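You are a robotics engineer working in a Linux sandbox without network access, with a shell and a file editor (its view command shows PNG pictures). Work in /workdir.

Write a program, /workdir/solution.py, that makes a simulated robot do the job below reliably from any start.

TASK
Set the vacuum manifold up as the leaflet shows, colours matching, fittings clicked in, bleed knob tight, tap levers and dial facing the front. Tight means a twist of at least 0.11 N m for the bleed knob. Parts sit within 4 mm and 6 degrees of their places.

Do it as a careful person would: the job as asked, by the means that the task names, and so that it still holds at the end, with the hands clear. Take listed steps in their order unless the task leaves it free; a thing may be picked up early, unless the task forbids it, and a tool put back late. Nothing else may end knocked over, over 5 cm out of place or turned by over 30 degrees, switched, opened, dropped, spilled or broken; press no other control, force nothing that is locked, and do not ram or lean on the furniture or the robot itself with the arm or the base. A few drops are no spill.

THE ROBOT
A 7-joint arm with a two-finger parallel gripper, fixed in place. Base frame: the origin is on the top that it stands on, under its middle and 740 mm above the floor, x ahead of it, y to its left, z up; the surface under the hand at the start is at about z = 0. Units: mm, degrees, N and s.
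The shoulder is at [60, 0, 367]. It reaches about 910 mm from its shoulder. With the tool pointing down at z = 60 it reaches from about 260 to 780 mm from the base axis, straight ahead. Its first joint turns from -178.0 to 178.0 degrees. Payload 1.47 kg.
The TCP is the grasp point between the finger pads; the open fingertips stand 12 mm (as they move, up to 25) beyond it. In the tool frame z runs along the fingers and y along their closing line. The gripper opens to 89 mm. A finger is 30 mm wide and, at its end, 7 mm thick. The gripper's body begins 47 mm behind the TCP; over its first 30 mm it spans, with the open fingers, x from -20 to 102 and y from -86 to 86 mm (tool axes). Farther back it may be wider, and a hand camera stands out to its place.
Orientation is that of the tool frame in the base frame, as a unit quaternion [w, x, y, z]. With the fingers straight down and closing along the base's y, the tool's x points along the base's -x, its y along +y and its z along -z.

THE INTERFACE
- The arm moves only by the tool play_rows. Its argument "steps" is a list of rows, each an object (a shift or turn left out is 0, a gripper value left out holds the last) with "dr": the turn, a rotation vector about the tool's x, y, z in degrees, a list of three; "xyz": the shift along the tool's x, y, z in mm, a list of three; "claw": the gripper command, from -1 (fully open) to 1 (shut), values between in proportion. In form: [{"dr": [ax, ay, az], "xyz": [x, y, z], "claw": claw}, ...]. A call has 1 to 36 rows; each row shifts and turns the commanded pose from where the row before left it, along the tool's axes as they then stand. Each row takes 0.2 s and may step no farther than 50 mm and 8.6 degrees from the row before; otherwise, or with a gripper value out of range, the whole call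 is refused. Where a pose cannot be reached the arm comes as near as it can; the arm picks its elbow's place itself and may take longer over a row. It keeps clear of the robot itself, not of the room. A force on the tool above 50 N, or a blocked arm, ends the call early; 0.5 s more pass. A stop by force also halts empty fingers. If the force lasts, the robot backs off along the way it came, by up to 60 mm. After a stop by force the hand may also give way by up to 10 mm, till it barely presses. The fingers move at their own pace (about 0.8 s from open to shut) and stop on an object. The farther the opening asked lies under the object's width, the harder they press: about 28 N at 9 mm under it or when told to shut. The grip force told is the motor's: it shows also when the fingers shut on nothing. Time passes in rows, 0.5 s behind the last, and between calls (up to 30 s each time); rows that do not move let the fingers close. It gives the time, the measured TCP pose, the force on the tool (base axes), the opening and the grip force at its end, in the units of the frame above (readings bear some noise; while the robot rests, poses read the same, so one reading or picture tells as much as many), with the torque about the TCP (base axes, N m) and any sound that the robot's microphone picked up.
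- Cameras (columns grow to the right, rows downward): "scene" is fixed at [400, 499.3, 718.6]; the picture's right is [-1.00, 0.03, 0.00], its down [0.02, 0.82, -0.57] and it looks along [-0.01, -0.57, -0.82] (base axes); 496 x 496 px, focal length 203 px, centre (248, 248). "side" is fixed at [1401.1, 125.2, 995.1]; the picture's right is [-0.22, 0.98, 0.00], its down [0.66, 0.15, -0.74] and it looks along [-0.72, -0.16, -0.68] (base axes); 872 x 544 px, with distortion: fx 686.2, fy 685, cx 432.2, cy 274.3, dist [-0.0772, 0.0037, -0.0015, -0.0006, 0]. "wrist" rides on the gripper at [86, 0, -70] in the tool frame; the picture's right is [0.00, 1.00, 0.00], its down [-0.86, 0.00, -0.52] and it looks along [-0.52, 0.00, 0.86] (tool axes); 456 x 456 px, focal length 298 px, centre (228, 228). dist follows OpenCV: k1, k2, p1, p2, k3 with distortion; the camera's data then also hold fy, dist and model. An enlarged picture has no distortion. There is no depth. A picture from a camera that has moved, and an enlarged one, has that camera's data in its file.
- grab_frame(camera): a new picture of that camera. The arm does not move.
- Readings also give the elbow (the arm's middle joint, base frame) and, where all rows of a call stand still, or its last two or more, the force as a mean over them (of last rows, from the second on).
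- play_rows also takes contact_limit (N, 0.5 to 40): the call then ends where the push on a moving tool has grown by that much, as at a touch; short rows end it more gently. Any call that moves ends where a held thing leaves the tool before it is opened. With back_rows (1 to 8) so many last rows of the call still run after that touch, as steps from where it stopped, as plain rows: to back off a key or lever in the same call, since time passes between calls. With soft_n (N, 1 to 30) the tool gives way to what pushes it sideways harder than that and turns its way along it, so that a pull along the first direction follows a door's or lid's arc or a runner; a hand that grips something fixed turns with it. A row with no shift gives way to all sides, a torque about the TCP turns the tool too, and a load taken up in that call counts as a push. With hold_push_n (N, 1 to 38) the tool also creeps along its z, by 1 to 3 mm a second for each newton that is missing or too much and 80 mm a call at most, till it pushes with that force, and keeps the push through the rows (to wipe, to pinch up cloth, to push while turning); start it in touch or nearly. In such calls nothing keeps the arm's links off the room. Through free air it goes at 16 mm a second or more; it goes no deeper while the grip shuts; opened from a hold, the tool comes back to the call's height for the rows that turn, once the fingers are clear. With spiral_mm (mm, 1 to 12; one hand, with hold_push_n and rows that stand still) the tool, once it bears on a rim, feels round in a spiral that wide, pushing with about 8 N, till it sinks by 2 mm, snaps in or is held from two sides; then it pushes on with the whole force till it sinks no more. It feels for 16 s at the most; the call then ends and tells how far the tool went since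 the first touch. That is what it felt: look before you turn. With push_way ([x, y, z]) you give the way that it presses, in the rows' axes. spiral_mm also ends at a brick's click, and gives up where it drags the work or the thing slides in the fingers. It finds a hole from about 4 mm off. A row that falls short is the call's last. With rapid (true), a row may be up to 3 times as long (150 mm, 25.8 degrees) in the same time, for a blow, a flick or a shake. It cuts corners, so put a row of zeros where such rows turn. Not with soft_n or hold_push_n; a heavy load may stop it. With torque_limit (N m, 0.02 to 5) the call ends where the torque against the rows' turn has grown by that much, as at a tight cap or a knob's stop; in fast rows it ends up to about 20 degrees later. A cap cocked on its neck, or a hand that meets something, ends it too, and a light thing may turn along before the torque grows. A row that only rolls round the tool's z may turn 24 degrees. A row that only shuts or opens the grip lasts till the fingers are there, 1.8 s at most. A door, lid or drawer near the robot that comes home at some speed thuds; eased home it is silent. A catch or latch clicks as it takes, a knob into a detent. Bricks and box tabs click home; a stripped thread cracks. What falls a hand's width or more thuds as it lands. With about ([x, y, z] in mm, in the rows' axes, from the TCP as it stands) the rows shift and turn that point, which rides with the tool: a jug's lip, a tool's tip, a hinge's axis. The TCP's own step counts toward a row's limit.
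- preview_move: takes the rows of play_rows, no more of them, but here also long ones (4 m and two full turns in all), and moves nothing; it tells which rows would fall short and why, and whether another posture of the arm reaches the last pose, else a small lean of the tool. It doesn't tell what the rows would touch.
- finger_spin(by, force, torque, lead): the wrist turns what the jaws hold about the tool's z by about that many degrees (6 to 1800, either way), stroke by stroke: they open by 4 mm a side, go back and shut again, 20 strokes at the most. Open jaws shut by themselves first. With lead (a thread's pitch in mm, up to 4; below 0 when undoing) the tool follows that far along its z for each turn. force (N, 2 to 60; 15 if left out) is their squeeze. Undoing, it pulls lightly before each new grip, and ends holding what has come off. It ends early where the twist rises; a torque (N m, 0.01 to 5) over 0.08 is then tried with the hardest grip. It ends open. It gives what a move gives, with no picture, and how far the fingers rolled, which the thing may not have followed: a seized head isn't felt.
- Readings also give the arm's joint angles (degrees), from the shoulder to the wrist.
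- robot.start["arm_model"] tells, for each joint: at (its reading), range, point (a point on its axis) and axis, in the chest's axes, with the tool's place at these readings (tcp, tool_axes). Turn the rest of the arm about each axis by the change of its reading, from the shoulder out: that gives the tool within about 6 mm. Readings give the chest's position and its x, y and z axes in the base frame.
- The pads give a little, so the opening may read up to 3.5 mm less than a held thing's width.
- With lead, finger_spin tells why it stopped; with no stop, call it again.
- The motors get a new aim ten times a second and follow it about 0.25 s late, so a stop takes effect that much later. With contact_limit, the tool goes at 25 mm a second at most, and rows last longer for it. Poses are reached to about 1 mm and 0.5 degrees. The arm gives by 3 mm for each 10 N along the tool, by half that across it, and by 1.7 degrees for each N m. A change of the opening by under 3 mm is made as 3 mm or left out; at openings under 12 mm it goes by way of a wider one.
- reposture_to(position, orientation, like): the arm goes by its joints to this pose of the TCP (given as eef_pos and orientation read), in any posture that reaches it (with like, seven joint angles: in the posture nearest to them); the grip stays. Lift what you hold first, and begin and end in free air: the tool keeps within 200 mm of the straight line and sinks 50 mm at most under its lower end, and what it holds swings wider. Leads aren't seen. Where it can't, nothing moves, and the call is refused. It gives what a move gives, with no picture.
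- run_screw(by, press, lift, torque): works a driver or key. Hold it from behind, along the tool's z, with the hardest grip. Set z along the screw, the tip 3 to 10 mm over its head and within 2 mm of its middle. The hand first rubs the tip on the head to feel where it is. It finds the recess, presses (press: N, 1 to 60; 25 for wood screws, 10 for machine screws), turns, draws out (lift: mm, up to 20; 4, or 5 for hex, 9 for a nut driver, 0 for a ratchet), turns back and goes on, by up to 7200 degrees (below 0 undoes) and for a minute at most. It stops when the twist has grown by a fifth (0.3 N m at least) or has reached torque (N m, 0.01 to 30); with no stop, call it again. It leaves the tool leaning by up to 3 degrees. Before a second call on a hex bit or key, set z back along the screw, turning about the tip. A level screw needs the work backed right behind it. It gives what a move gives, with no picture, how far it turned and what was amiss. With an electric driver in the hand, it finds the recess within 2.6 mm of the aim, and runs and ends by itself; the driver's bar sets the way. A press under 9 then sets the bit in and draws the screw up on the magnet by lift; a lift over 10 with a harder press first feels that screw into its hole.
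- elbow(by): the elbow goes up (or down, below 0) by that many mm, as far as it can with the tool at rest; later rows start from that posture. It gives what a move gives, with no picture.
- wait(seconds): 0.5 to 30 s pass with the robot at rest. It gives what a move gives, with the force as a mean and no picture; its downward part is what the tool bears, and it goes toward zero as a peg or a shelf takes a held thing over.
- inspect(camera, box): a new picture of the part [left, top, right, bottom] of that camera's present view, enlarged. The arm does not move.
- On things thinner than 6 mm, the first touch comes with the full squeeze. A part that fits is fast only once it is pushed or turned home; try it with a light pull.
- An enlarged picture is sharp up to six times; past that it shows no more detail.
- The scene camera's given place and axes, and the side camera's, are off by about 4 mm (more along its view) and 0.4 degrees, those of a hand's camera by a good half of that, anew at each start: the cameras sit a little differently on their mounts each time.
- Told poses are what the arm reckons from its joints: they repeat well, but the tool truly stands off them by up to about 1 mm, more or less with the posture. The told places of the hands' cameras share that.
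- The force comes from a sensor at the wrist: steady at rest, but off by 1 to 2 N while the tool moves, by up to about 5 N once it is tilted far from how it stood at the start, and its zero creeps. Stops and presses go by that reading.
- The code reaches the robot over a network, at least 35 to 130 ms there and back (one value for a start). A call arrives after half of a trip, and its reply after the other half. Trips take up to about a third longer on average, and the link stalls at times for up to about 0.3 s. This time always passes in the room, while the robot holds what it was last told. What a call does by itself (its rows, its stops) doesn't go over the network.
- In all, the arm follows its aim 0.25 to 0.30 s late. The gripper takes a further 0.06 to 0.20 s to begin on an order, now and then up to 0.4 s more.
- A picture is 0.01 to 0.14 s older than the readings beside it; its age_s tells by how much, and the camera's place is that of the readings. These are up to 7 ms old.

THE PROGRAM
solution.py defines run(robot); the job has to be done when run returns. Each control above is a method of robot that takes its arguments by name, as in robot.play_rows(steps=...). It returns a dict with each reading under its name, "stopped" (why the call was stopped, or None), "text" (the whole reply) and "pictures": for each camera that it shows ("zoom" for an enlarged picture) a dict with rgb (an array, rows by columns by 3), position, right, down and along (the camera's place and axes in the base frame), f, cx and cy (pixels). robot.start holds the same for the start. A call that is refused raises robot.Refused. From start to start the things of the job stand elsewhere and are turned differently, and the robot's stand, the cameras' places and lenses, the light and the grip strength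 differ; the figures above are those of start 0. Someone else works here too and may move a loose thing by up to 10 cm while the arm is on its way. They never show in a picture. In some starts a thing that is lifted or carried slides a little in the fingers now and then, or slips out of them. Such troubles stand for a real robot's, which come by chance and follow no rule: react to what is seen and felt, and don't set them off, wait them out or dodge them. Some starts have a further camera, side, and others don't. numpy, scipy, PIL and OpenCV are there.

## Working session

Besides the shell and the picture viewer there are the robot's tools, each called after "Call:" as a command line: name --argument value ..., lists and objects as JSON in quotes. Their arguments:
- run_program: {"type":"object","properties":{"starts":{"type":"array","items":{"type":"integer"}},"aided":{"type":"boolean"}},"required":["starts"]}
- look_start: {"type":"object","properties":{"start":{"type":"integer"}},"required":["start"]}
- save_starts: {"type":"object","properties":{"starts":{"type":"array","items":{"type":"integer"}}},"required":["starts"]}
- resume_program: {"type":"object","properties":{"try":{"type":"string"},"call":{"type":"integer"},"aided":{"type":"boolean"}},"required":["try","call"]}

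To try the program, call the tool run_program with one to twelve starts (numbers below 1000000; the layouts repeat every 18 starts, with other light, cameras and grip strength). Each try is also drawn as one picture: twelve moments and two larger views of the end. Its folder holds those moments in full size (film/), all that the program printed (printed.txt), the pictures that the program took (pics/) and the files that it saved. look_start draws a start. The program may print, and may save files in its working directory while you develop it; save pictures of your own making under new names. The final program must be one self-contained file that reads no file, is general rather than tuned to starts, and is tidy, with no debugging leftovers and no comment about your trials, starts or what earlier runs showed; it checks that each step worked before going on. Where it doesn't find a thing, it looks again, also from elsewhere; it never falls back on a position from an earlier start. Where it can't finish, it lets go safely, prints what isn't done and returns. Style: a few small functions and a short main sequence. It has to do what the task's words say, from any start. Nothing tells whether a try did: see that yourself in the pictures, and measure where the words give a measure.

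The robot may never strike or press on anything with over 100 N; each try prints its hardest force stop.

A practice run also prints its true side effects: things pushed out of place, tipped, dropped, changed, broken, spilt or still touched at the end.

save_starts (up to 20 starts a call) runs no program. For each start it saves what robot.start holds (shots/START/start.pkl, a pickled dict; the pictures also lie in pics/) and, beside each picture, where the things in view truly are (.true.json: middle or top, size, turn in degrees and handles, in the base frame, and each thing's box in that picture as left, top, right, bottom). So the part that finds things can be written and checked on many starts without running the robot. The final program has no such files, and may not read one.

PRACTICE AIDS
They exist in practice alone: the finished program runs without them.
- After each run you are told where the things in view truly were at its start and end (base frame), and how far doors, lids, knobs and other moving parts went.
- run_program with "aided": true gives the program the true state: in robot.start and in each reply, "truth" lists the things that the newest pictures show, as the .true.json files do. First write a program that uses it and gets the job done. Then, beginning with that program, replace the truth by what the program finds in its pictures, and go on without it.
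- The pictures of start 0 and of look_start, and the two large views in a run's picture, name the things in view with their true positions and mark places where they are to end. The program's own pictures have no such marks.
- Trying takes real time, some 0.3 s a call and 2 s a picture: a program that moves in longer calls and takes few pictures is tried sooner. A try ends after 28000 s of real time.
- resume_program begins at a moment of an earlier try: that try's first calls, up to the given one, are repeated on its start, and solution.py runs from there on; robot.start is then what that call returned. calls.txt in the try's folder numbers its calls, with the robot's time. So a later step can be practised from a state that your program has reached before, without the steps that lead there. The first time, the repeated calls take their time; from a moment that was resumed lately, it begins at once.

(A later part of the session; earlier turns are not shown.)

Call:
run_program --starts '[1,2,3,4,5,6,7,8,11,12,13,16]'

```text
start 1: the simulator could not run this start; take another

start 2: the program did not end by itself; ended at 56 s after 71 calls; force stops 0; side effects: none; picture: runs/037_start2/film.png
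truly, at the start (base frame, mm): vial carrier middle [87.0, 299.0, 38.0], turned 90.0 degrees; manifold lid middle [213.0, 279.0, 22.0], turned 90.0 degrees; red vial middle [802.0, 267.0, 30.0], turned 94.0 degrees; yellow vial middle [388.0, 436.0, 30.0], turned -166.0 degrees; green vial middle [632.0, 421.0, 30.0], turned -87.0 degrees; blue vial middle [534.0, 413.0, 30.0], turned 101.0 degrees; red tap middle [658.0, 337.0, 28.0], turned -2.0 degrees; red cartridge middle [518.0, 125.0, 8.0], turned 123.0 degrees; yellow tap middle [656.0, 285.0, 28.0], turned -2.0 degrees; yellow cartridge middle [775.0, 431.0, 9.0], turned 17.0 degrees; green tap middle [654.0, 233.0, 28.0], turned -2.0 degrees; green cartridge middle [571.0, 100.0, 8.0], turned -108.0 degrees; blue tap middle [618.0, 162.0, 7.0], turned 94.0 degrees; blue cartridge middle [702.0, 138.0, 14.0], turned -68.0 degrees; brass hose nipple middle [400.0, 132.0, 8.0], turned 63.0 degrees; small dial gauge middle [470.0, 424.0, 11.0], turned 61.0 degrees
truly, at the end (base frame, mm): vial carrier middle [87.0, 299.0, 38.0], turned 90.0 degrees; manifold lid middle [213.0, 279.0, 22.0], turned 90.0 degrees; red vial middle [802.0, 267.0, 30.0], turned 94.0 degrees; yellow vial middle [388.0, 436.0, 30.0], turned -166.0 degrees; green vial middle [632.0, 421.0, 30.0], turned -87.0 degrees; blue vial middle [534.0, 413.0, 30.0], turned 101.0 degrees; red tap middle [658.0, 337.0, 28.0], turned -2.0 degrees; red cartridge middle [518.0, 125.0, 8.0], turned 123.0 degrees; yellow tap middle [656.0, 285.0, 28.0], turned -2.0 degrees; yellow cartridge middle [775.0, 431.0, 9.0], turned 17.0 degrees; green tap middle [654.0, 233.0, 28.0], turned -2.0 degrees; green cartridge middle [571.0, 100.0, 8.0],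 turned -108.0 degrees; blue tap middle [618.0, 162.0, 7.0], turned 94.0 degrees; blue cartridge middle [702.0, 138.0, 14.0], turned -68.0 degrees; brass hose nipple middle [400.0, 132.0, 8.0], turned 63.0 degrees; small dial gauge middle [470.0, 424.0, 11.0], turned 61.0 degrees

start 3: the program ran to its end; ended at 2051 s after 1437 calls; force stops 0; side effects: none; picture: runs/037_start3/film.png
truly, at the start (base frame, mm): vial carrier middle [102.0, 284.0, 38.0], turned 85.0 degrees; manifold lid middle [192.0, 279.0, 22.0], turned 91.0 degrees; red vial middle [533.0, 62.0, 30.0], turned -31.0 degrees; yellow vial middle [762.0, 377.0, 30.0], turned -135.0 degrees; green vial middle [569.0, 366.0, 30.0], turned -69.0 degrees; blue vial middle [337.0, 79.0, 30.0], turned -8.0 degrees; red tap middle [644.0, 306.0, 28.0], turned 3.0 degrees; red cartridge middle [756.0, 27.0, 9.0], turned -19.0 degrees; yellow tap middle [647.0, 255.0, 28.0], turned 3.0 degrees; yellow cartridge middle [791.0, 125.0, 14.0], turned -10.0 degrees; green tap middle [649.0, 203.0, 28.0], turned 3.0 degrees; green cartridge middle [798.0, 77.0, 14.0], turned -93.0 degrees; blue tap middle [652.0, 151.0, 28.0], turned 3.0 degrees; blue cartridge middle [430.0, 398.0, 9.0], turned 135.0 degrees; brass hose nipple middle [612.0, 40.0, 8.0], turned -4.0 degrees; small dial gauge middle [404.0, 71.0, 11.0], turned 124.0 degrees
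truly, at the end (base frame, mm): vial carrier middle [102.0, 284.0, 38.0], turned 85.0 degrees; manifold lid middle [400.0, 282.0, 99.0], turned 0.0 degrees; red vial middle [533.0, 62.0, 30.0], turned -31.0 degrees; yellow vial middle [762.0, 377.0, 30.0], turned -135.0 degrees; green vial middle [569.0, 366.0, 30.0], turned -69.0 degrees; blue vial middle [337.0, 79.0, 30.0], turned -8.0 degrees; red tap middle [320.0, 278.0, 130.0], turned 0.0 degrees; red cartridge middle [756.0, 27.0, 9.0], turned -19.0 degrees; yellow tap middle [364.0, 277.0, 130.0], turned 1.0 degrees; yellow cartridge middle [791.0, 125.0, 14.0], turned -10.0 degrees; green tap middle [649.0, 203.0, 28.0], turned 3.0 degrees; green cartridge middle [798.0, 77.0, 14.0], turned -93.0 degrees; blue tap middle [652.0, 151.0, 28.0], turned 3.0 degrees; blue cartridge middle [430.0, 398.0, 9.0], turned 135.0 degrees; brass hose nipple middle [334.0, 218.0, 45.0], turned -59.0 degrees; small dial gauge middle [400.0, 218.0, 53.0], turned 0.0 degrees
2] SNAP 
      . [1.4 1.2 1.8] [-0.6 -0.3 -1.2] eased SNAP 
    pushed to 0.4 lean [-0.  0.  0.] SNAP
    seen [ 1.  -0.9  0.3 -0.6 -1.1  0. ] lik 0.77 2
  host lid [ 0.4 -0.7 -0.3] lik 0.97 2
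red tap #1293 direct slants 0 0 w 22 36 lik 0.85 at [245.  23.  27.]
    hover lik 0.88 shown 1.00
    held 0.62 
    down [-0.8  0.   7.5] F [-0.5 -0.2  0.3] w 21.9 row 4: touch
      . [ 0.8  0.3 -0.3] [-0.4 -0.3 -1.9] [-0.8 -0.8 -2.2]  
      . [ 0.   0.4 -0.2] [ 0.1 -1.2 -4.1] [-0.6 -1.1 -4.4]  
      . [1.2 0.  0.6] [-0.7 -0.8 -5.8] [-1.5 -0.5 -6.6]  
      . [-1.  -2.1  7.4] [-0.5 -0.5 -5.9] [-0.8 -0.5 -8.8]  
      . [0.3 0.  0.6] [-0.6 -0.6 -5.8] eased  
    seen [ 0.2 -0.4  1.5 -1.2 -0.1 -0.1] lik 0.78 2
      . [ 0.1 -0.2  3. ] [-0.2 -0.2 -0.1] [-0.7 -0.8 -2.2]  
      . [-0.5  0.4  6.7] [-0.1 -0.5 -0.2] [-1.2 -1.5 -4.4]  
      . [-0.6 -1.1 11. ] [ 0.   0.  -0.3] [-2.2 -1.6 -6.6]  
      . [-0.2 -0.3 15.4] [-0.5 -0.5 -0.4] [-3.3 -3.1 -8.8]  
      . [-0.6 -1.1 19.5] [-0.1 -0.2 -0.5] [ -3.6  -3.6 -11. ]  
      . [-0.6 -1.5 21.5] [-0.8 -0.7 -1.3] [ -4.6  -4.8 -13.2] SNAP 
      . [-0.2 -0.5  0.6] [-1.  -0.9 -1. ] eased SNAP 
    pushed to 1.2 lean [-0.  0.  0.] SNAP
    seen [-0.1 -0.1  1.  -0.6 -1.   0.6] lik 0.80 2
  host lid [-0.3  0.3  0. ] lik 0.93 2
yellow tap #1373 direct slants 0 0 w 22 36 lik 0.83 at [247. -29.  27.]
    hover lik 0.87 shown 1.00
    held 0.72 
    down [ 0.1 -0.1  6.9] F [-0.5 -0.3  0.5] w 22.5 row 4: touch
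      . [0.6 0.5 0.1] [-0.6 -0.2 -2.1] [-0.8 -0.7 -2.2]  
      . [ 0.   0.2 -0.1] [-0.6 -0.5 -4.5] [-0.7 -1.  -4.4]  
      . [0.  0.1 2. ] [-0.5 -0.5 -5.7] [-0.9 -1.1 -6.6]  
      . [ 0.  -0.2  6.5] [-0.5 -0.5 -5.8] [-1.2 -1.3 -8.8]  
      . [0.  0.1 0.9] [-0.7 -0.6 -5.7] eased  
    seen [ 0.5 -0.8  1.2 -1.1 -0.3  0.3] lik 0.80 2
      . [0.3 0.  2.6] [-0.6 -0.3 -0.3] [-0.8 -0.7 -2.2]  
      . [-0.3 -1.   6.4] [-0.4 -0.1 -0.4] [-0.8 -1.2 -4.4]  
      . [-1.8 -0.1 10.1] [-0.1 -0.3 -0.5] [-1.4 -2.4 -6.6]  
      . [-0.6 -0.8 13. ] [-0.7 -0.1 -0.6] [-3.2 -3.  -8.8]  
      . [-1.  -0.5 16.1] [-0.7 -0.3 -0.6] [ -3.7  -4.1 -11. ]  
      . [-1.2 -0.6 21.2] [-0.6  0.  -0.8] [ -4.4  -4.8 -13.2]  
      . [-1.2  0.5 22.8] [-0.9 -0.6 -1.9] [ -5.3  -5.9 -15.4] SNAP 
      . [1.5 1.3 1.3] [-1.  -0.5 -1.7] eased SNAP 
    pushed to 0.9 lean [-0.  0.  0.] SNAP
    seen [ 0.1 -0.7  1.1 -0.4 -0.3  1.1] lik 0.81 2








































calls 1437 real 2705 cpu 209 setbacks 9 failed ['carrier', 'TIME after yellow tap']

start 4: the simulator could not run this start; take another

start 5: the program ran to its end; ended at 2017 s after 1197 calls; force stops 1, the hardest at 50 N; side effects: none; picture: runs/037_start5/film.png
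truly, at the start (base frame, mm): vial carrier middle [255.0, 30.0, 38.0], turned 47.0 degrees; manifold lid middle [382.0, 48.0, 22.0], turned 44.0 degrees; red vial middle [761.0, -402.0, 30.0], turned 36.0 degrees; yellow vial middle [740.0, -155.0, 30.0], turned -141.0 degrees; green vial middle [590.0, -453.0, 30.0], turned -10.0 degrees; blue vial middle [600.0, -38.0, 30.0], turned 60.0 degrees; red tap middle [749.0, -232.0, 28.0], turned -43.0 degrees; red cartridge middle [440.0, -318.0, 9.0], turned -46.0 degrees; yellow tap middle [714.0, -270.0, 28.0], turned -43.0 degrees; yellow cartridge middle [656.0, -39.0, 9.0], turned 177.0 degrees; green tap middle [679.0, -308.0, 28.0], turned -43.0 degrees; green cartridge middle [552.0, -453.0, 9.0], turned -146.0 degrees; blue tap middle [643.0, -346.0, 28.0], turned -43.0 degrees; blue cartridge middle [693.0, -104.0, 9.0], turned 164.0 degrees; brass hose nipple middle [686.0, -71.0, 8.0], turned 48.0 degrees; small dial gauge middle [421.0, -367.0, 11.0], turned -23.0 degrees
truly, at the end (base frame, mm): vial carrier middle [553.0, -85.0, 55.0], turned 135.0 degrees; manifold lid middle [551.0, -82.0, 99.0], turned -45.0 degrees; red vial middle [496.0, -28.0, 51.0], turned -174.0 degrees; yellow vial middle [528.0, -60.0, 51.0], turned -78.0 degrees; green vial middle [579.0, -111.0, 51.0], turned 75.0 degrees; blue vial middle [610.0, -142.0, 51.0], turned 59.0 degrees; red tap middle [492.0, -29.0, 130.0], turned -45.0 degrees; red cartridge middle [440.0, -318.0, 9.0], turned -46.0 degrees; yellow tap middle [714.0, -270.0, 28.0], turned -43.0 degrees; yellow cartridge middle [324.0, -249.0, 8.0], turned -1.0 degrees; green tap middle [679.0, -308.0, 28.0], turned -43.0 degrees; green cartridge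 middle [552.0, -453.0, 9.0], turned -146.0 degrees; blue tap middle [643.0, -346.0, 28.0], turned -43.0 degrees; blue cartridge middle [693.0, -104.0, 9.0], turned 164.0 degrees; brass hose nipple middle [460.0, -82.0, 45.0], turned -105.0 degrees; small dial gauge middle [506.0, -129.0, 53.0], turned -45.0 degrees
    seen [ 0.3  0.1 -0.7 -0.2 -0.2  0. ] lik 0.80 2
  host manifold [0.2 0.1 0.1] lik 0.72 2
gauge #999 direct slants 52 38 w 40 54 lik 0.84 at [ 110. -293.   11.]
    hover lik 0.79 shown 1.00
    held 0.66 SLID [-1.5  1.4 -1.8] 0.81
    held 0.78 
    down [0.2 0.7 1.4] F [-0.2  0.2  1.6] w 39.6 stops so far: 1, the hardest at 50 N | row 7: touch
    seen [   3.2    0.9    1.4    6.7    1.4 -165.1] lik 0.72 2
Trying again: the hand was held up (stopped in row 3: the force on the tool changed by as much as was asked; the commanded pose now lies on the row's line, as far along as the tool got).
  (setback at #1043)
    seen [   3.     1.1    1.5    6.4    1.4 -165. ] lik 0.71 2
    turned [ 0.6 -0.1 -0. ] F [ 0.1 -0.2  0.3] w 21.8 stops so far: 1, the hardest at 50 N
    seen [ -1.3   3.5   1.2   3.2   5.  -64.7] lik 0.78 2
    turned [ 0.9 -0.2  0.2] F [-1.2  1.9  0.8] w 21.8 stops so far: 1, the hardest at 50 N
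    seen [ 1.  -1.   1.4 -0.6 -1.3 -0.3] lik 0.79 2
      . [ 1.2 -0.1  2.5] [-0.3  0.  -0.1] [-1.1  0.3 -2.2]  
      . [0.  0.4 6.3] [-0.1 -0.1 -0.1] [-1.1  0.5 -4.4]  
      . [ 0.1 -0.9  9.7] [ 0.1  0.2 -0.2] [-2.1  1.2 -6.6]  
      . [-0.3  0.4 14.8] [ 0.1  0.  -0.3] [-3.1  0.8 -8.8]  
      . [-0.2  0.4 17.9] [ 0.1 -0.2 -0.4] [ -4.5   1.3 -11. ]  
      . [-0.2 -0.8 21.2] [ 0.1  0.2 -0.4] [ -5.8   2.  -13.2]  
      . [ 1.   0.2 22.1] [-0.6  0.1 -1.5] [ -7.    1.7 -15.4] SNAP 
      . [1. 0. 0.] [-1.8  0.3 -1.2] eased SNAP 
    pushed to 0.3 lean [-0.  0.  0.] SNAP
    seen [-1.4 -0.1  0.4  0.2  2.2  0.5] lik 0.78 2
  host lid [-1.   0.1 -0.3] lik 0.97 2
red tap #1139 direct slants 8 8 w 22 36 lik 0.84 at [244.  36.  27.]
    hover lik 0.84 shown 1.00
    held 0.76 
    down [0.  0.  1.3] F [-0.5 -0.2  1.2] w 22.6 stops so far: 1, the hardest at 50 N | row 6: touch
    seen [ 0.8 -0.6  1.6 -1.5 -0.6  0.7] lik 0.83 2
      . [0.1 0.  2.8] [-0.4  0.1 -0.1] [-1.1  0.1 -2.2]  
      . [-0.1  0.3  6.6] [-0.4  0.  -0.2] [-1.7  0.  -4.4]  
      . [-1.   0.6 10.3] [ 0.1 -0.2 -0.3] [-2.5  0.3 -6.6]  
      . [ 0.1 -0.5 14.5] [-0.4  0.  -0.4] [-4.3  0.9 -8.8]  
      . [-0.8 -0.4 18.3] [-0.3  0.1 -0.4] [ -4.9   0.6 -11. ]  
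      . [-0.3 -1.1 19.5] [-0.9  0.  -1.4] [ -6.2   0.4 -13.2] SNAP 
      . [ 0.2 -0.2  0.5] [-1.5 -0.2 -1. ] eased SNAP 
    pushed to 0.6 lean [0. 0. 0.] SNAP
    seen [-0.  -0.4  0.6 -0.1  1.4  0.8] lik 0.86 2








































calls 1197 real 2730 cpu 261 setbacks 9 failed ['knob', 'TIME after red tap']

start 6: the program ran to its end; ended at 2110 s after 1176 calls; force stops 0; side effects: none; picture: runs/037_start6/film.png
truly, at the start (base frame, mm): vial carrier middle [306.0, 151.0, 38.0], turned 34.0 degrees; manifold lid middle [387.0, 99.0, 22.0], turned 42.0 degrees; red vial middle [737.0, -130.0, 30.0], turned -111.0 degrees; yellow vial middle [781.0, -419.0, 30.0], turned -43.0 degrees; green vial middle [687.0, -91.0, 30.0], turned -169.0 degrees; blue vial middle [509.0, -264.0, 30.0], turned -34.0 degrees; red tap middle [707.0, -191.0, 28.0], turned -44.0 degrees; red cartridge middle [806.0, -306.0, 9.0], turned 132.0 degrees; yellow tap middle [671.0, -229.0, 28.0], turned -44.0 degrees; yellow cartridge middle [617.0, -52.0, 9.0], turned -55.0 degrees; green tap middle [635.0, -266.0, 28.0], turned -44.0 degrees; green cartridge middle [628.0, -390.0, 9.0], turned 127.0 degrees; blue tap middle [598.0, -303.0, 28.0], turned -44.0 degrees; blue cartridge middle [515.0, -342.0, 9.0], turned 16.0 degrees; brass hose nipple middle [389.0, -310.0, 8.0], turned -145.0 degrees; small dial gauge middle [368.0, -209.0, 11.0], turned 65.0 degrees
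truly, at the end (base frame, mm): vial carrier middle [516.0, -50.0, 55.0], turned 135.0 degrees; manifold lid middle [517.0, -48.0, 99.0], turned -45.0 degrees; red vial middle [459.0, 7.0, 51.0], turned -74.0 degrees; yellow vial middle [490.0, -24.0, 51.0], turned 101.0 degrees; green vial middle [542.0, -76.0, 51.0], turned -116.0 degrees; blue vial middle [572.0, -106.0, 51.0], turned 41.0 degrees; red tap middle [707.0, -191.0, 28.0], turned -44.0 degrees; red cartridge middle [806.0, -306.0, 9.0], turned 132.0 degrees; yellow tap middle [671.0, -229.0, 28.0], turned -44.0 degrees; yellow cartridge middle [617.0, -52.0, 9.0], turned -55.0 degrees; green tap middle [635.0, -266.0, 28.0], turned -44.0 degrees; green cartridge middle [628.0, -390.0, 9.0], turned 127.0 degrees; blue tap middle [598.0, -303.0, 28.0], turned -44.0 degrees; blue cartridge middle [515.0, -342.0, 9.0], turned 16.0 degrees; brass hose nipple middle [389.0, -310.0, 8.0], turned -145.0 degrees; small dial gauge middle [472.0, -95.0, 53.0], turned -45.0 degrees
.77 2
nipple #938 direct slants 52 38 w 9 23 lik 0.90 at [  93. -277.    8.]
Trying again: there is no clear way to go.
  (setback at #939)
  host manifold [-0.1  0.2 -0. ] lik 0.78 2
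nipple #957 direct slants 52 38 w 9 23 lik 0.90 at [  93. -277.    8.]
Trying again: there is no clear way to go.
  (setback at #958)
  host manifold [ 0.  -0.2  0. ] lik 0.77 2
nipple #976 direct slants 52 38 w 9 23 lik 0.89 at [  93. -277.    8.]
Trying again: there is no clear way to go.
  (setback at #977)
  host manifold [-0.2  0.1 -0. ] lik 0.77 2
nipple #995 direct slants 52 38 w 9 23 lik 0.90 at [  94. -277.    8.]
Trying again: there is no clear way to go.
  (setback at #996)
  host manifold [ 0.2 -0.  -0. ] lik 0.77 2
nipple #1014 direct slants 52 38 w 9 23 lik 0.90 at [  93. -277.    8.]
Trying again: there is no clear way to go.
  (setback at #1015)
  host manifold [-0.1  0.   0. ] lik 0.77 2
nipple #1033 direct slants 52 38 w 9 23 lik 0.91 at [  93. -277.    8.]
Trying again: there is no clear way to go.
  (setback at #1034)
  host manifold [ 0. -0. -0.] lik 0.78 2
nipple #1051 direct slants 52 38 w 9 23 lik 0.90 at [  93. -277.    8.]
Trying again: there is no clear way to go.
  (setback at #1052)
FAILED nipple
  host manifold [-0.2 -0.1  0. ] lik 0.68 2
gauge #1071 direct slants 38 52 w 40 54 lik 0.85 at [   7. -219.   11.]
    hover lik 0.73 shown 1.00
    held 0.85 
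    down [ 0.3 -0.4  1.6] F [0.2 0.  1.3] w 40.1 row 7: touch
    seen [   1.3    1.6    1.6    4.4    2.4 -135. ] lik 0.74 2
    turned [-0.4 -0.5  0.5] F [-1.5  1.7 -0.1] w 22.1 
    seen [ -2.9   0.9   1.9   1.    4.9 -35.1] lik 0.83 2
    turned [-0.2 -0.4  0. ] F [-1.6 -0.8  2.8] w 22.1 
    seen [-0.9 -1.1  1.6 -0.6  1.8  0. ] lik 0.78 2
      . [0.5 0.1 2.9] [-0.1 -0.1  0. ] [-1.1  0.2 -2.2]  
      . [-0.7  0.7  7.4] [ 0.1 -0.2 -0.1] [-1.7  0.6 -4.4]  
      . [ 0.2  0.1 10.4] [-0.1  0.2 -0.2] [-3.3  1.5 -6.6]  
      . [-1.1 -0.8 16.1] [ 0.1  0.3 -0.3] [-4.2  1.6 -8.8]  
      . [-0.1 -0.1 19.2] [-0.3  0.2 -0.4] [ -6.    1.1 -11. ]  
      . [-0.8  0.6 23. ] [ 0.3 -0.2 -0.5] [ -6.9   1.1 -13.2]  
      . [ 0.  -0.2 26.2] [-0.3  0.2 -0.5] [ -8.7   1.9 -15.4]  
      . [ 0.2  0.7 27.7] [-1.   0.3 -1.6] [ -9.5   1.8 -17.6] SNAP 
      . [ 0.4 -0.1 -0.6] [-0.9  0.4 -1.4] eased SNAP 
    pushed to 0.7 lean [ 0. -0.  0.] SNAP
    seen [-0.9 -0.9  0.2 -0.6  1.4  0.2] lik 0.79 2








































calls 1176 real 2789 cpu 203 setbacks 10 failed ['nipple', 'TIME after gauge']

start 7: the program did not end by itself; ended at 63 s after 71 calls; force stops 0; side effects: none; picture: runs/037_start7/film.png
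truly, at the start (base frame, mm): vial carrier middle [410.0, 185.0, 38.0], turned 38.0 degrees; manifold lid middle [370.0, 21.0, 22.0], turned 45.0 degrees; red vial middle [696.0, -157.0, 30.0], turned 171.0 degrees; yellow vial middle [817.0, -368.0, 30.0], turned 98.0 degrees; green vial middle [380.0, -326.0, 30.0], turned 15.0 degrees; blue vial middle [583.0, -273.0, 30.0], turned -60.0 degrees; red tap middle [701.0, -276.0, 28.0], turned -46.0 degrees; red cartridge middle [558.0, -470.0, 9.0], turned -168.0 degrees; yellow tap middle [663.0, -312.0, 28.0], turned -46.0 degrees; yellow cartridge middle [772.0, -218.0, 9.0], turned -132.0 degrees; green tap middle [626.0, -349.0, 28.0], turned -46.0 degrees; green cartridge middle [784.0, -398.0, 9.0], turned -73.0 degrees; blue tap middle [588.0, -385.0, 28.0], turned -46.0 degrees; blue cartridge middle [503.0, -387.0, 9.0], turned -107.0 degrees; brass hose nipple middle [355.0, -276.0, 8.0], turned 56.0 degrees; small dial gauge middle [279.0, -168.0, 11.0], turned 36.0 degrees
truly, at the end (base frame, mm): vial carrier middle [410.0, 185.0, 38.0], turned 38.0 degrees; manifold lid middle [370.0, 21.0, 22.0], turned 45.0 degrees; red vial middle [696.0, -157.0, 30.0], turned 171.0 degrees; yellow vial middle [817.0, -368.0, 30.0], turned 98.0 degrees; green vial middle [380.0, -326.0, 30.0], turned 15.0 degrees; blue vial middle [583.0, -273.0, 30.0], turned -60.0 degrees; red tap middle [701.0, -276.0, 28.0], turned -46.0 degrees; red cartridge middle [558.0, -470.0, 9.0], turned -168.0 degrees; yellow tap middle [663.0, -312.0, 28.0], turned -46.0 degrees; yellow cartridge middle [772.0, -218.0, 9.0], turned -132.0 degrees; green tap middle [626.0, -349.0, 28.0], turned -46.0 degrees; green cartridge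 middle [784.0, -398.0, 9.0], turned -73.0 degrees; blue tap middle [588.0, -385.0, 28.0], turned -46.0 degrees; blue cartridge middle [503.0, -387.0, 9.0], turned -107.0 degrees; brass hose nipple middle [355.0, -276.0, 8.0], turned 56.0 degrees; small dial gauge middle [279.0, -168.0, 11.0], turned 36.0 degrees

start 8: the program ran to its end; ended at 2256 s after 1224 calls; force stops 0; side effects: none; picture: runs/037_start8/film.png
truly, at the start (base frame, mm): vial carrier middle [680.0, 463.0, 38.0], turned -52.0 degrees; manifold lid middle [622.0, 353.0, 22.0], turned -49.0 degrees; red vial middle [279.0, -164.0, 30.0], turned -149.0 degrees; yellow vial middle [478.0, 464.0, 30.0], turned -101.0 degrees; green vial middle [438.0, -25.0, 30.0], turned 14.0 degrees; blue vial middle [553.0, 90.0, 30.0], turned 160.0 degrees; red tap middle [360.0, 1.0, 28.0], turned -135.0 degrees; red cartridge middle [444.0, 441.0, 9.0], turned -101.0 degrees; yellow tap middle [323.0, 38.0, 28.0], turned -135.0 degrees; yellow cartridge middle [346.0, -118.0, 9.0], turned 169.0 degrees; green tap middle [269.0, 44.0, 11.0], turned 139.0 degrees; green cartridge middle [278.0, 238.0, 9.0], turned 148.0 degrees; blue tap middle [250.0, 112.0, 28.0], turned -135.0 degrees; blue cartridge middle [229.0, 191.0, 9.0], turned 115.0 degrees; brass hose nipple middle [637.0, 204.0, 8.0], turned -49.0 degrees; small dial gauge middle [319.0, 279.0, 11.0], turned 168.0 degrees
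truly, at the end (base frame, mm): vial carrier middle [518.0, 190.0, 55.0], turned -135.0 degrees; manifold lid middle [518.0, 190.0, 99.0], turned -135.0 degrees; red vial middle [574.0, 246.0, 51.0], turned -159.0 degrees; yellow vial middle [543.0, 215.0, 51.0], turned 171.0 degrees; green vial middle [492.0, 165.0, 51.0], turned -21.0 degrees; blue vial middle [461.0, 133.0, 51.0], turned 111.0 degrees; red tap middle [571.0, 250.0, 130.0], turned -136.0 degrees; red cartridge middle [444.0, 441.0, 9.0], turned -101.0 degrees; yellow tap middle [540.0, 219.0, 130.0], turned -135.0 degrees; yellow cartridge middle [346.0, -118.0, 9.0], turned 169.0 degrees; green tap middle [564.0, 438.0, 11.0], turned 118.0 degrees; green cartridge middle [278.0, 238.0, 9.0], turned 148.0 degrees; blue tap middle [250.0, 112.0, 28.0], turned -135.0 degrees; blue cartridge middle [229.0, 191.0, 9.0], turned 115.0 degrees; brass hose nipple middle [518.0, 282.0, 45.0], turned 59.0 degrees; small dial gauge middle [472.0, 235.0, 53.0], turned -135.0 degrees
e on the tool changed by as much as was asked; the commanded pose now lies on the row's line, as far along as the tool got).
  (setback at #917)
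  host lid [-0.  -0.1  0. ] lik 0.93 2
green tap #939 DETOUR slants 8 8 w 14.6 28.6 lik 0.78 at [279. -75.  11.]
    hover lik 0.71 shown 1.00
Trying again: the hand was held up (stopped in row 3: the force on the tool changed by as much as was asked; the commanded pose now lies on the row's line, as far along as the tool got).
  (setback at #949)
  host lid [ 0.1 -0.3  0. ] lik 0.93 2
green tap #972 DETOUR slants 8 8 w 14.6 28.6 lik 0.78 at [279. -75.  11.]
    hover lik 0.76 shown 1.00
Trying again: the hand was held up (stopped in row 5: the force on the tool changed by as much as was asked; the commanded pose now lies on the row's line, as far along as the tool got).
  (setback at #978)
  host lid [-0.1  0.2 -0. ] lik 0.93 2
green tap #1000 DETOUR slants 8 8 w 14.6 28.6 lik 0.77 at [279. -75.  11.]
    hover lik 0.68 shown 1.00
Trying again: the hand was held up (stopped in row 3: the force on the tool changed by as much as was asked; the commanded pose now lies on the row's line, as far along as the tool got).
  (setback at #1010)
  host lid [-0.1  0.   0. ] lik 0.94 2
green tap #1029 DETOUR slants 38 38 w 14.6 28.6 lik 0.78 at [279. -75.  11.]
    hover lik 0.67 shown 1.00
    held 0.44 
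  host lid [-0.  0.  0.] lik 0.94 2
green tap #1069 direct slants 38 52 w 14.6 28.6 lik 0.83 at [   0. -278.   11.]
    hover lik 0.84 shown 1.00
Trying again: reposture_to was refused: it found no way there; nothing moved.
  (setback at #1081)
    held 0.34 SLID [ 1.2 -0.6  1.1] 0.45
  host lid [ 0.1  0.  -0. ] lik 0.94 2
green tap #1114 direct slants 38 52 w 14.6 28.6 lik 0.84 at [  -0. -279.   11.]
    hover lik 0.83 shown 1.00
Trying again: reposture_to was refused: it found no way there; nothing moved.
  (setback at #1125)
    held 0.39 
  host lid [-0.  -0.1  0. ] lik 0.94 2
green tap #1158 direct slants 38 52 w 14.6 28.6 lik 0.84 at [  -0. -281.   11.]
    hover lik 0.83 shown 1.00
Trying again: reposture_to was refused: it found no way there; nothing moved.
  (setback at #1169)
    held 0.39 
  host lid [ 0.1  0.2 -0. ] lik 0.94 2
green tap #1202 DETOUR slants 0 0 w 14.6 28.6 lik 0.84 at [  -0. -283.   11.]
    hover lik 0.81 shown 1.00
    held 0.46 SLID [-0.7  1.   0.1] 0.71
FAILED green tap








































calls 1224 real 2864 cpu 261 setbacks 7 failed ['green tap', 'TIME after green tap']

start 11: the simulator could not run this start; take another

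start 12: the simulator could not run this start; take another

start 13: the program ran to its end; ended at 2129 s after 1190 calls; force stops 0; side effects: none; picture: runs/037_start13/film.png
truly, at the start (base frame, mm): vial carrier middle [212.0, 137.0, 38.0], turned 36.0 degrees; manifold lid middle [295.0, 89.0, 22.0], turned 47.0 degrees; red vial middle [409.0, 83.0, 30.0], turned 86.0 degrees; yellow vial middle [692.0, -333.0, 30.0], turned 43.0 degrees; green vial middle [754.0, -360.0, 30.0], turned 62.0 degrees; blue vial middle [590.0, -51.0, 30.0], turned 177.0 degrees; red tap middle [658.0, -178.0, 28.0], turned -43.0 degrees; red cartridge middle [772.0, -197.0, 9.0], turned -12.0 degrees; yellow tap middle [623.0, -217.0, 28.0], turned -43.0 degrees; yellow cartridge middle [412.0, -272.0, 9.0], turned 57.0 degrees; green tap middle [588.0, -255.0, 28.0], turned -43.0 degrees; green cartridge middle [498.0, -417.0, 8.0], turned 109.0 degrees; blue tap middle [528.0, -322.0, 7.0], turned 48.0 degrees; blue cartridge middle [747.0, -272.0, 9.0], turned 76.0 degrees; brass hose nipple middle [442.0, -227.0, 8.0], turned 78.0 degrees; small dial gauge middle [534.0, -1.0, 11.0], turned -43.0 degrees
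truly, at the end (base frame, mm): vial carrier middle [444.0, -50.0, 55.0], turned -45.0 degrees; manifold lid middle [447.0, -49.0, 99.0], turned -45.0 degrees; red vial middle [387.0, 7.0, 51.0], turned 98.0 degrees; yellow vial middle [418.0, -24.0, 51.0], turned 119.0 degrees; green vial middle [469.0, -75.0, 51.0], turned -60.0 degrees; blue vial middle [500.0, -106.0, 51.0], turned -136.0 degrees; red tap middle [387.0, 4.0, 130.0], turned -44.0 degrees; red cartridge middle [772.0, -197.0, 9.0], turned -12.0 degrees; yellow tap middle [418.0, -27.0, 130.0], turned -45.0 degrees; yellow cartridge middle [412.0, -272.0, 9.0], turned 57.0 degrees; green tap middle [469.0, -79.0, 130.0], turned -45.0 degrees; green cartridge middle [498.0, -417.0, 8.0], turned 109.0 degrees; blue tap middle [528.0, -322.0, 7.0], turned 48.0 degrees; blue cartridge middle [747.0, -272.0, 9.0], turned 76.0 degrees; brass hose nipple middle [354.0, -48.0, 45.0], turned -102.0 degrees; small dial gauge middle [401.0, -95.0, 53.0], turned -45.0 degrees
6]  
      . [-0.4  0.  14.3] [-0.5 -0.1 -0.4] [-4.8 -0.2 -8.8]  
      . [-1.1  0.  20.3] [-0.4 -0.1 -0.5] [ -5.7  -0.1 -11. ]  
      . [-0.7  0.2 22.4] [-1.  -0.3 -1.4] [ -7.   -0.  -13.2] SNAP 
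      . [ 0.6 -0.2 -0.1] [-1.4 -0.4 -1.3] eased SNAP 
    pushed to 1.1 lean [0. 0. 0.] SNAP
    seen [ 0.4 -0.3  0.9 -0.8 -1.   1.6] lik 0.84 2
  host lid [-0.1  0.1  0. ] lik 0.93 2
yellow tap #1048 direct slants 0 0 w 22 36 lik 0.85 at [243.   6.  27.]
    hover lik 0.89 shown 1.00
    held 0.75 
    down [-0.2 -0.1  1. ] F [-0.4  0.3  0.6] w 22.0 row 6: touch
    seen [ 0.4 -0.1  1.7 -0.7  0.   0.9] lik 0.83 2
      . [0.2 0.1 3.1] [0.2 0.  0. ] [-1.1  0.1 -2.2]  
      . [ 0.  -0.8  6.8] [ 0.2  0.4 -0.1] [-2.3  0.2 -4.4]  
      . [ 0.2  0.4 10.1] [-0.1  0.1 -0.2] [-3.6 -0.6 -6.6]  
      . [-0.8  0.7 14.2] [ 0.2 -0.1 -0.3] [-4.5 -0.4 -8.8]  
      . [-1.1 -0.1 19.4] [ 0.2  0.1 -0.4] [ -6.2   0.2 -11. ]  
      . [ 1.1 -0.4 19.8] [-0.6  0.2 -1.2] [ -8.2   0.1 -13.2] SNAP 
      . [ 0.1  0.2 -0.1] [-1.3  0.6 -1. ] eased SNAP 
    pushed to 0.9 lean [0. 0. 0.] SNAP
    seen [ 0.7 -0.2  1.1 -0.6 -1.7  1.1] lik 0.86 2
  host lid [0.5 0.  0. ] lik 0.94 2
green tap #1123 direct slants 0 0 w 22 36 lik 0.85 at [245. -46.  27.]
    hover lik 0.89 shown 1.00
    held 0.48 SLID [-2.7 -0.9 -0.4] 0.83
    held 0.81 
    down [ 0.5 -0.6  6.8] F [ 0.   0.  -0.2] w 22.0 row 4: touch
      . [-0.9  0.3  4. ] [-0.4  0.1 -0.1] [-1.1  0.2 -2.2]  
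      . [-0.6 -0.8  7.1] [-0.5  0.2 -0.1] [-2.3  0.5 -4.4]  
      . [-0.3 -0.2  0.2] [-0.8  0.2 -0.3] eased  
    down [-1.4 -0.5 -0. ] F [-0.4 -0.2  0.7] w 22.0 row 6: touch
    seen [ 0.2 -0.7  1.6 -0.9  0.2  0.2] lik 0.76 2
      . [-0.2  0.2  2.9] [-0.4  0.  -0.1] [-1.1  0.2 -2.2]  
      . [ 0.2 -0.7  6. ] [-0.5  0.3 -0.4] [-1.9  0.5 -4.4]  
      . [-0.5  0.7 10. ] [-0.3  0.  -0.5] [-2.3 -0.  -6.6]  
      . [-1.2 -0.1 15.1] [-0.1  0.1 -0.6] [-3.4  0.6 -8.8]  
      . [-0.2  0.1 18. ] [-0.6  0.1 -0.6] [ -5.1   0.7 -11. ]  
      . [-1.   0.6 21.7] [-0.5  0.  -0.7] [ -5.7   0.8 -13.2]  
      . [-1.1  0.2 25. ] [-0.3  0.5 -0.8] [ -6.9   1.4 -15.4]  
      . [-0.4  0.8 28.4] [-0.7  0.2 -0.8] [ -8.4   1.2 -17.6]  
      . [-1.4  0.4 30.5] [-1.   0.2 -1.8] [ -9.    1.7 -19.8] SNAP 
      . [1.2 0.  2. ] [-1.1  0.1 -1.5] eased SNAP 
    pushed to 0.7 lean [0. 0. 0.] SNAP
    seen [ 0.3 -0.1  0.8  0.5 -1.1  0.3] lik 0.78 2








































calls 1190 real 2822 cpu 217 setbacks 1 failed ['TIME after green tap']

start 16: the simulator could not run this start; take another
```

```bash
cd /workdir; free -m; nproc; cat /sys/fs/cgroup/memory.max 2>/dev/null; dmesg 2>/dev/null | tail -5; ls -d runs/037*; for s in 2 7; do tail -5 runs/037_start$s/printed.txt; ls runs/037_start$s | head; done; for s in 3 5 6 8 13; do echo "== $s"; grep -v '^ *\. \|^$' runs/037_start$s/printed.txt | cut -c1-150 > /tmp/log$s.txt; wc -l /tmp/log$s.txt; done; cat /tmp/log5.txt | head -120
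```

```text
               total        used        free      shared  buff/cache   available
Mem:            3984         282        3785          13          81        3702
Swap:              0           0           0
2
runs/037_start1
runs/037_start11
runs/037_start12
runs/037_start13
runs/037_start16
runs/037_start2
runs/037_start3
runs/037_start4
runs/037_start5
runs/037_start6
runs/037_start7
runs/037_start8
calls.txt
film
film.png
pics
printed.txt
solution.py
calls.txt
film
film.png
pics
printed.txt
solution.py
== 3
102 /tmp/log3.txt
== 5
153 /tmp/log5.txt
== 6
145 /tmp/log6.txt
== 8
134 /tmp/log8.txt
== 13
129 /tmp/log13.txt
stock missing [] lens [-1.17 -0.73 -0.79  0.03 -0.02 -0.43]
  host manifold [-0.2 -0.1  0. ] lik 0.91 2
carrier #87 direct slants 8 8 w 16 30 lik 0.84 at [-291. -130.   38.]
    hover lik 0.84 shown 1.00
    held 0.73 
    down [1.4 0.5 0.1] F [-0.3 -0.2  0.5] w 14.1 row 11: touch
    seen [ 0.5 -0.1 -0.4 -0.   0.1 -0.1] lik 0.90 2
  host carrier [ 0.3 -0.  -0. ] lik 0.88 2
red vial #134 DETOUR slants 30 30 w 18.6 32.6 lik 0.86 at [373. -78.  30.]
    hover lik 0.88 shown 1.00
    held 0.82 
  host carrier [-0.2 -0.1  0. ] lik 0.91 2
red vial #171 direct slants 0 0 w 18.6 32.6 lik 0.86 at [ 119. -175.   30.]
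    hover lik 0.98 shown 1.00
    held 0.90 
    down [0.3 0.  0.3] F [ 0.5 -0.6  0.4] w 18.5 row 10: touch
  host carrier [ 1.   0.4 -0. ] lik 0.81 2
yellow vial #212 direct slants 0 0 w 18.6 32.6 lik 0.94 at [183.  82.  30.]
    hover lik 0.99 shown 1.00
    held 0.89 
    down [ 0.2 -0.2  0.2] F [0.  0.2 0.5] w 18.1 row 10: touch
  host carrier [0.1 0.1 0. ] lik 0.81 2
green vial #249 direct slants 0 0 w 18.6 32.6 lik 0.89 at [ 287. -235.   30.]
    hover lik 0.89 shown 1.00
    held 0.89 
    down [ 0.6  0.4 -0.1] F [0.2 0.  0.7] w 18.1 row 10: touch
  host carrier [0.1 0.2 0.1] lik 0.82 2
blue vial #286 direct slants 0 0 w 18.6 32.6 lik 0.92 at [ 1. 65. 30.]
    hover lik 0.92 shown 1.00
    held 0.86 
    down [0.4 0.4 0.3] F [0.  0.3 1. ] w 17.8 row 11: touch
  host manifold [ 0.1  0.2 -0. ] lik 0.76 2
lid #323 direct slants 0 0 w 58 72 lik 0.92 at [-214.  -28.   32.]
    hover lik 0.96 shown 0.95
    held 0.90 
    down [-0.4  0.1  0.2] F [ 0.4  0.2 -2.2] w 58.1 row 9: touch
    seen [-0.6 -0.1 -0.2 -0.   0.   0.2] lik 0.97 2
  host manifold [-0.  -0.4  0.1] lik 0.78 2
knob #365 direct slants 0 0 w 27.6 41.6 lik 0.67 at [  58. -115.   14.]
    hover lik 0.40 shown 1.00
    held 0.35 SLID [ 1.6 -4.9  6. ] 0.52
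Trying again: the knob has slid too far in the fingers.
  (setback at #386)
    held 0.46 
  host manifold [-0.1  0.2 -0. ] lik 0.79 2
knob #420 direct slants 0 0 w 27.6 41.6 lik 0.68 at [  61. -115.   14.]
    hover lik 0.39 shown 1.00
Trying again: the knob has moved.
  (setback at #429)
  host manifold [-0.  -0.1 -0. ] lik 0.78 2
knob #449 direct slants 0 0 w 27.6 41.6 lik 0.67 at [  61. -115.   14.]
    hover lik 0.39 shown 1.00
Trying again: the knob has moved.
  (setback at #458)
  host manifold [ 0.1 -0.1 -0. ] lik 0.77 2
knob #478 direct slants 17 39 w 27.6 41.6 lik 0.76 at [  55. -119.   11.]
    hover lik 0.70 shown 1.00
    held 0.74 
    down [-11.6  -0.1   7.6] F [ 0.2 -0.5  0.9] w 27.4 row 4: touch
    down [0.1 1.7 9.4] F [1.8 0.5 0.2] w 27.4 row 3: touch
    down [-0.5 -0.3  9.7] F [-0.2  0.   1.3] w 27.4 row 4: touch
    held 0.82 
    down [ 0.1 -0.9 10.1] F [-2.2  2.   2.1] w 27.4 row 3: touch
    down [ 1.3  0.1 10.8] F [-0.4  0.   0.4] w 27.4 row 3: touch
    down [-1.5 -1.  11.1] F [-0.7  0.1  1. ] w 27.4 row 3: touch
    down [ 0.8 -0.6 12.4] F [-1.5  0.4  0.6] w 27.4 row 2: touch
    held 0.30 SLID [-0.2  2.9  2.3] 0.83
    held 0.84 
    down [-1.  -0.  10.2] F [ 0.  -2.4 -2.3] w 27.4 row 3: touch
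Trying again: the hand was held up (stopped in row 1: the force on the tool changed by as much as was asked; the commanded pose now lies on the row's 
  (setback at #550)
    held 0.60 SLID [-2.7  1.7 -2.2] 0.83
  host manifold [-0.7 -0.4 -0.3] lik 0.78 2
knob #579 direct slants 0 0 w 27.6 41.6 lik 0.66 at [  54. -115.   14.]
    hover lik 0.39 shown 1.00
Trying again: the knob has moved.
  (setback at #588)
  host manifold [ 0.   0.2 -0. ] lik 0.80 2
knob #608 direct slants 0 0 w 27.6 41.6 lik 0.67 at [  54. -115.   14.]
    hover lik 0.38 shown 1.00
Trying again: the knob has moved.
  (setback at #617)
  host manifold [ 0.1 -0.1 -0. ] lik 0.80 2
knob #637 direct slants 0 0 w 27.6 41.6 lik 0.66 at [  54. -115.   14.]
    hover lik 0.39 shown 1.00
Trying again: the knob has moved.
  (setback at #646)
  host manifold [0.  0.1 0. ] lik 0.80 2
knob #666 direct slants 0 0 w 27.6 41.6 lik 0.67 at [  54. -115.   14.]
    hover lik 0.40 shown 1.00
    held 0.35 SLID [ 7.1 -2.1  3.8] 0.46
    held 0.39 SLID [-1.1  0.  -4. ] 0.49
    held 0.39 
    down [-11.4  -0.6   9.2] F [-0.7  0.6  1.4] w 28.5 row 3: touch
    down [0.6 0.1 9.1] F [-0.2  0.5  0.8] w 28.5 row 4: touch
    down [-1.   0.3  9.4] F [-0.2  0.1  0.8] w 28.5 row 4: touch
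    held 0.44 
    down [ 0.7 -0.8  9.3] F [-0.1  0.1  1.4] w 28.5 row 3: touch
    down [-0.2  1.2  9.4] F [-0.2  0.5  0.9] w 28.5 row 3: touch
    down [-0.6 -1.9  9.1] F [-0.5  0.7  1.2] w 28.5 row 3: touch
    down [2.7 0.8 9.3] F [-0.1  0.4  0.5] w 28.5 row 3: touch
    held 0.37 SLID [-1.1  0.6  0.8] 0.49
    down [-2.3  1.2  8.5] F [-0.2  0.6  0.2] w 28.5 row 4: touch
    down [ 0.6 -2.5  8.7] F [-0.2  0.6  0.7] w 28.5 row 4: touch
    down [1.4 2.3 8.5] F [-0.8  0.6  1. ] w 28.5 row 4: touch
    down [-2.6 -1.3  8.4] F [-0.3  0.3  1. ] w 28.5 row 4: touch
    seen [ 1.  -5.9  1.1 -2.7 -1.4 -0. ] lik 0.66 2
Trying again: the hand was held up (stopped in row 1: the force on the tool changed by as much as was asked; the commanded pose now lies on the row's 
  (setback at #803)
FAILED knob
  host manifold [ 0.2 -0.1 -0.1] lik 0.76 2
yellow cartridge #829 DETOUR slants 0 0 w 17.4 31.4 lik 0.91 at [ 41. 105.   9.]
    hover lik 0.90 shown 1.00
    held 0.79 
  host manifold [-0.3  0.   0. ] lik 0.75 2
nipple #870 DETOUR slants 0 0 w 16 24 lik 0.90 at [ 86. 104.   8.]
    hover lik 0.91 shown 1.00
    held 0.44 SLID [-2.1  3.  -1. ] 0.66
  host manifold [ 0.1  0.  -0.1] lik 0.75 2
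nipple #909 direct slants 52 38 w 9 23 lik 0.91 at [-302.   96.    8.]
```

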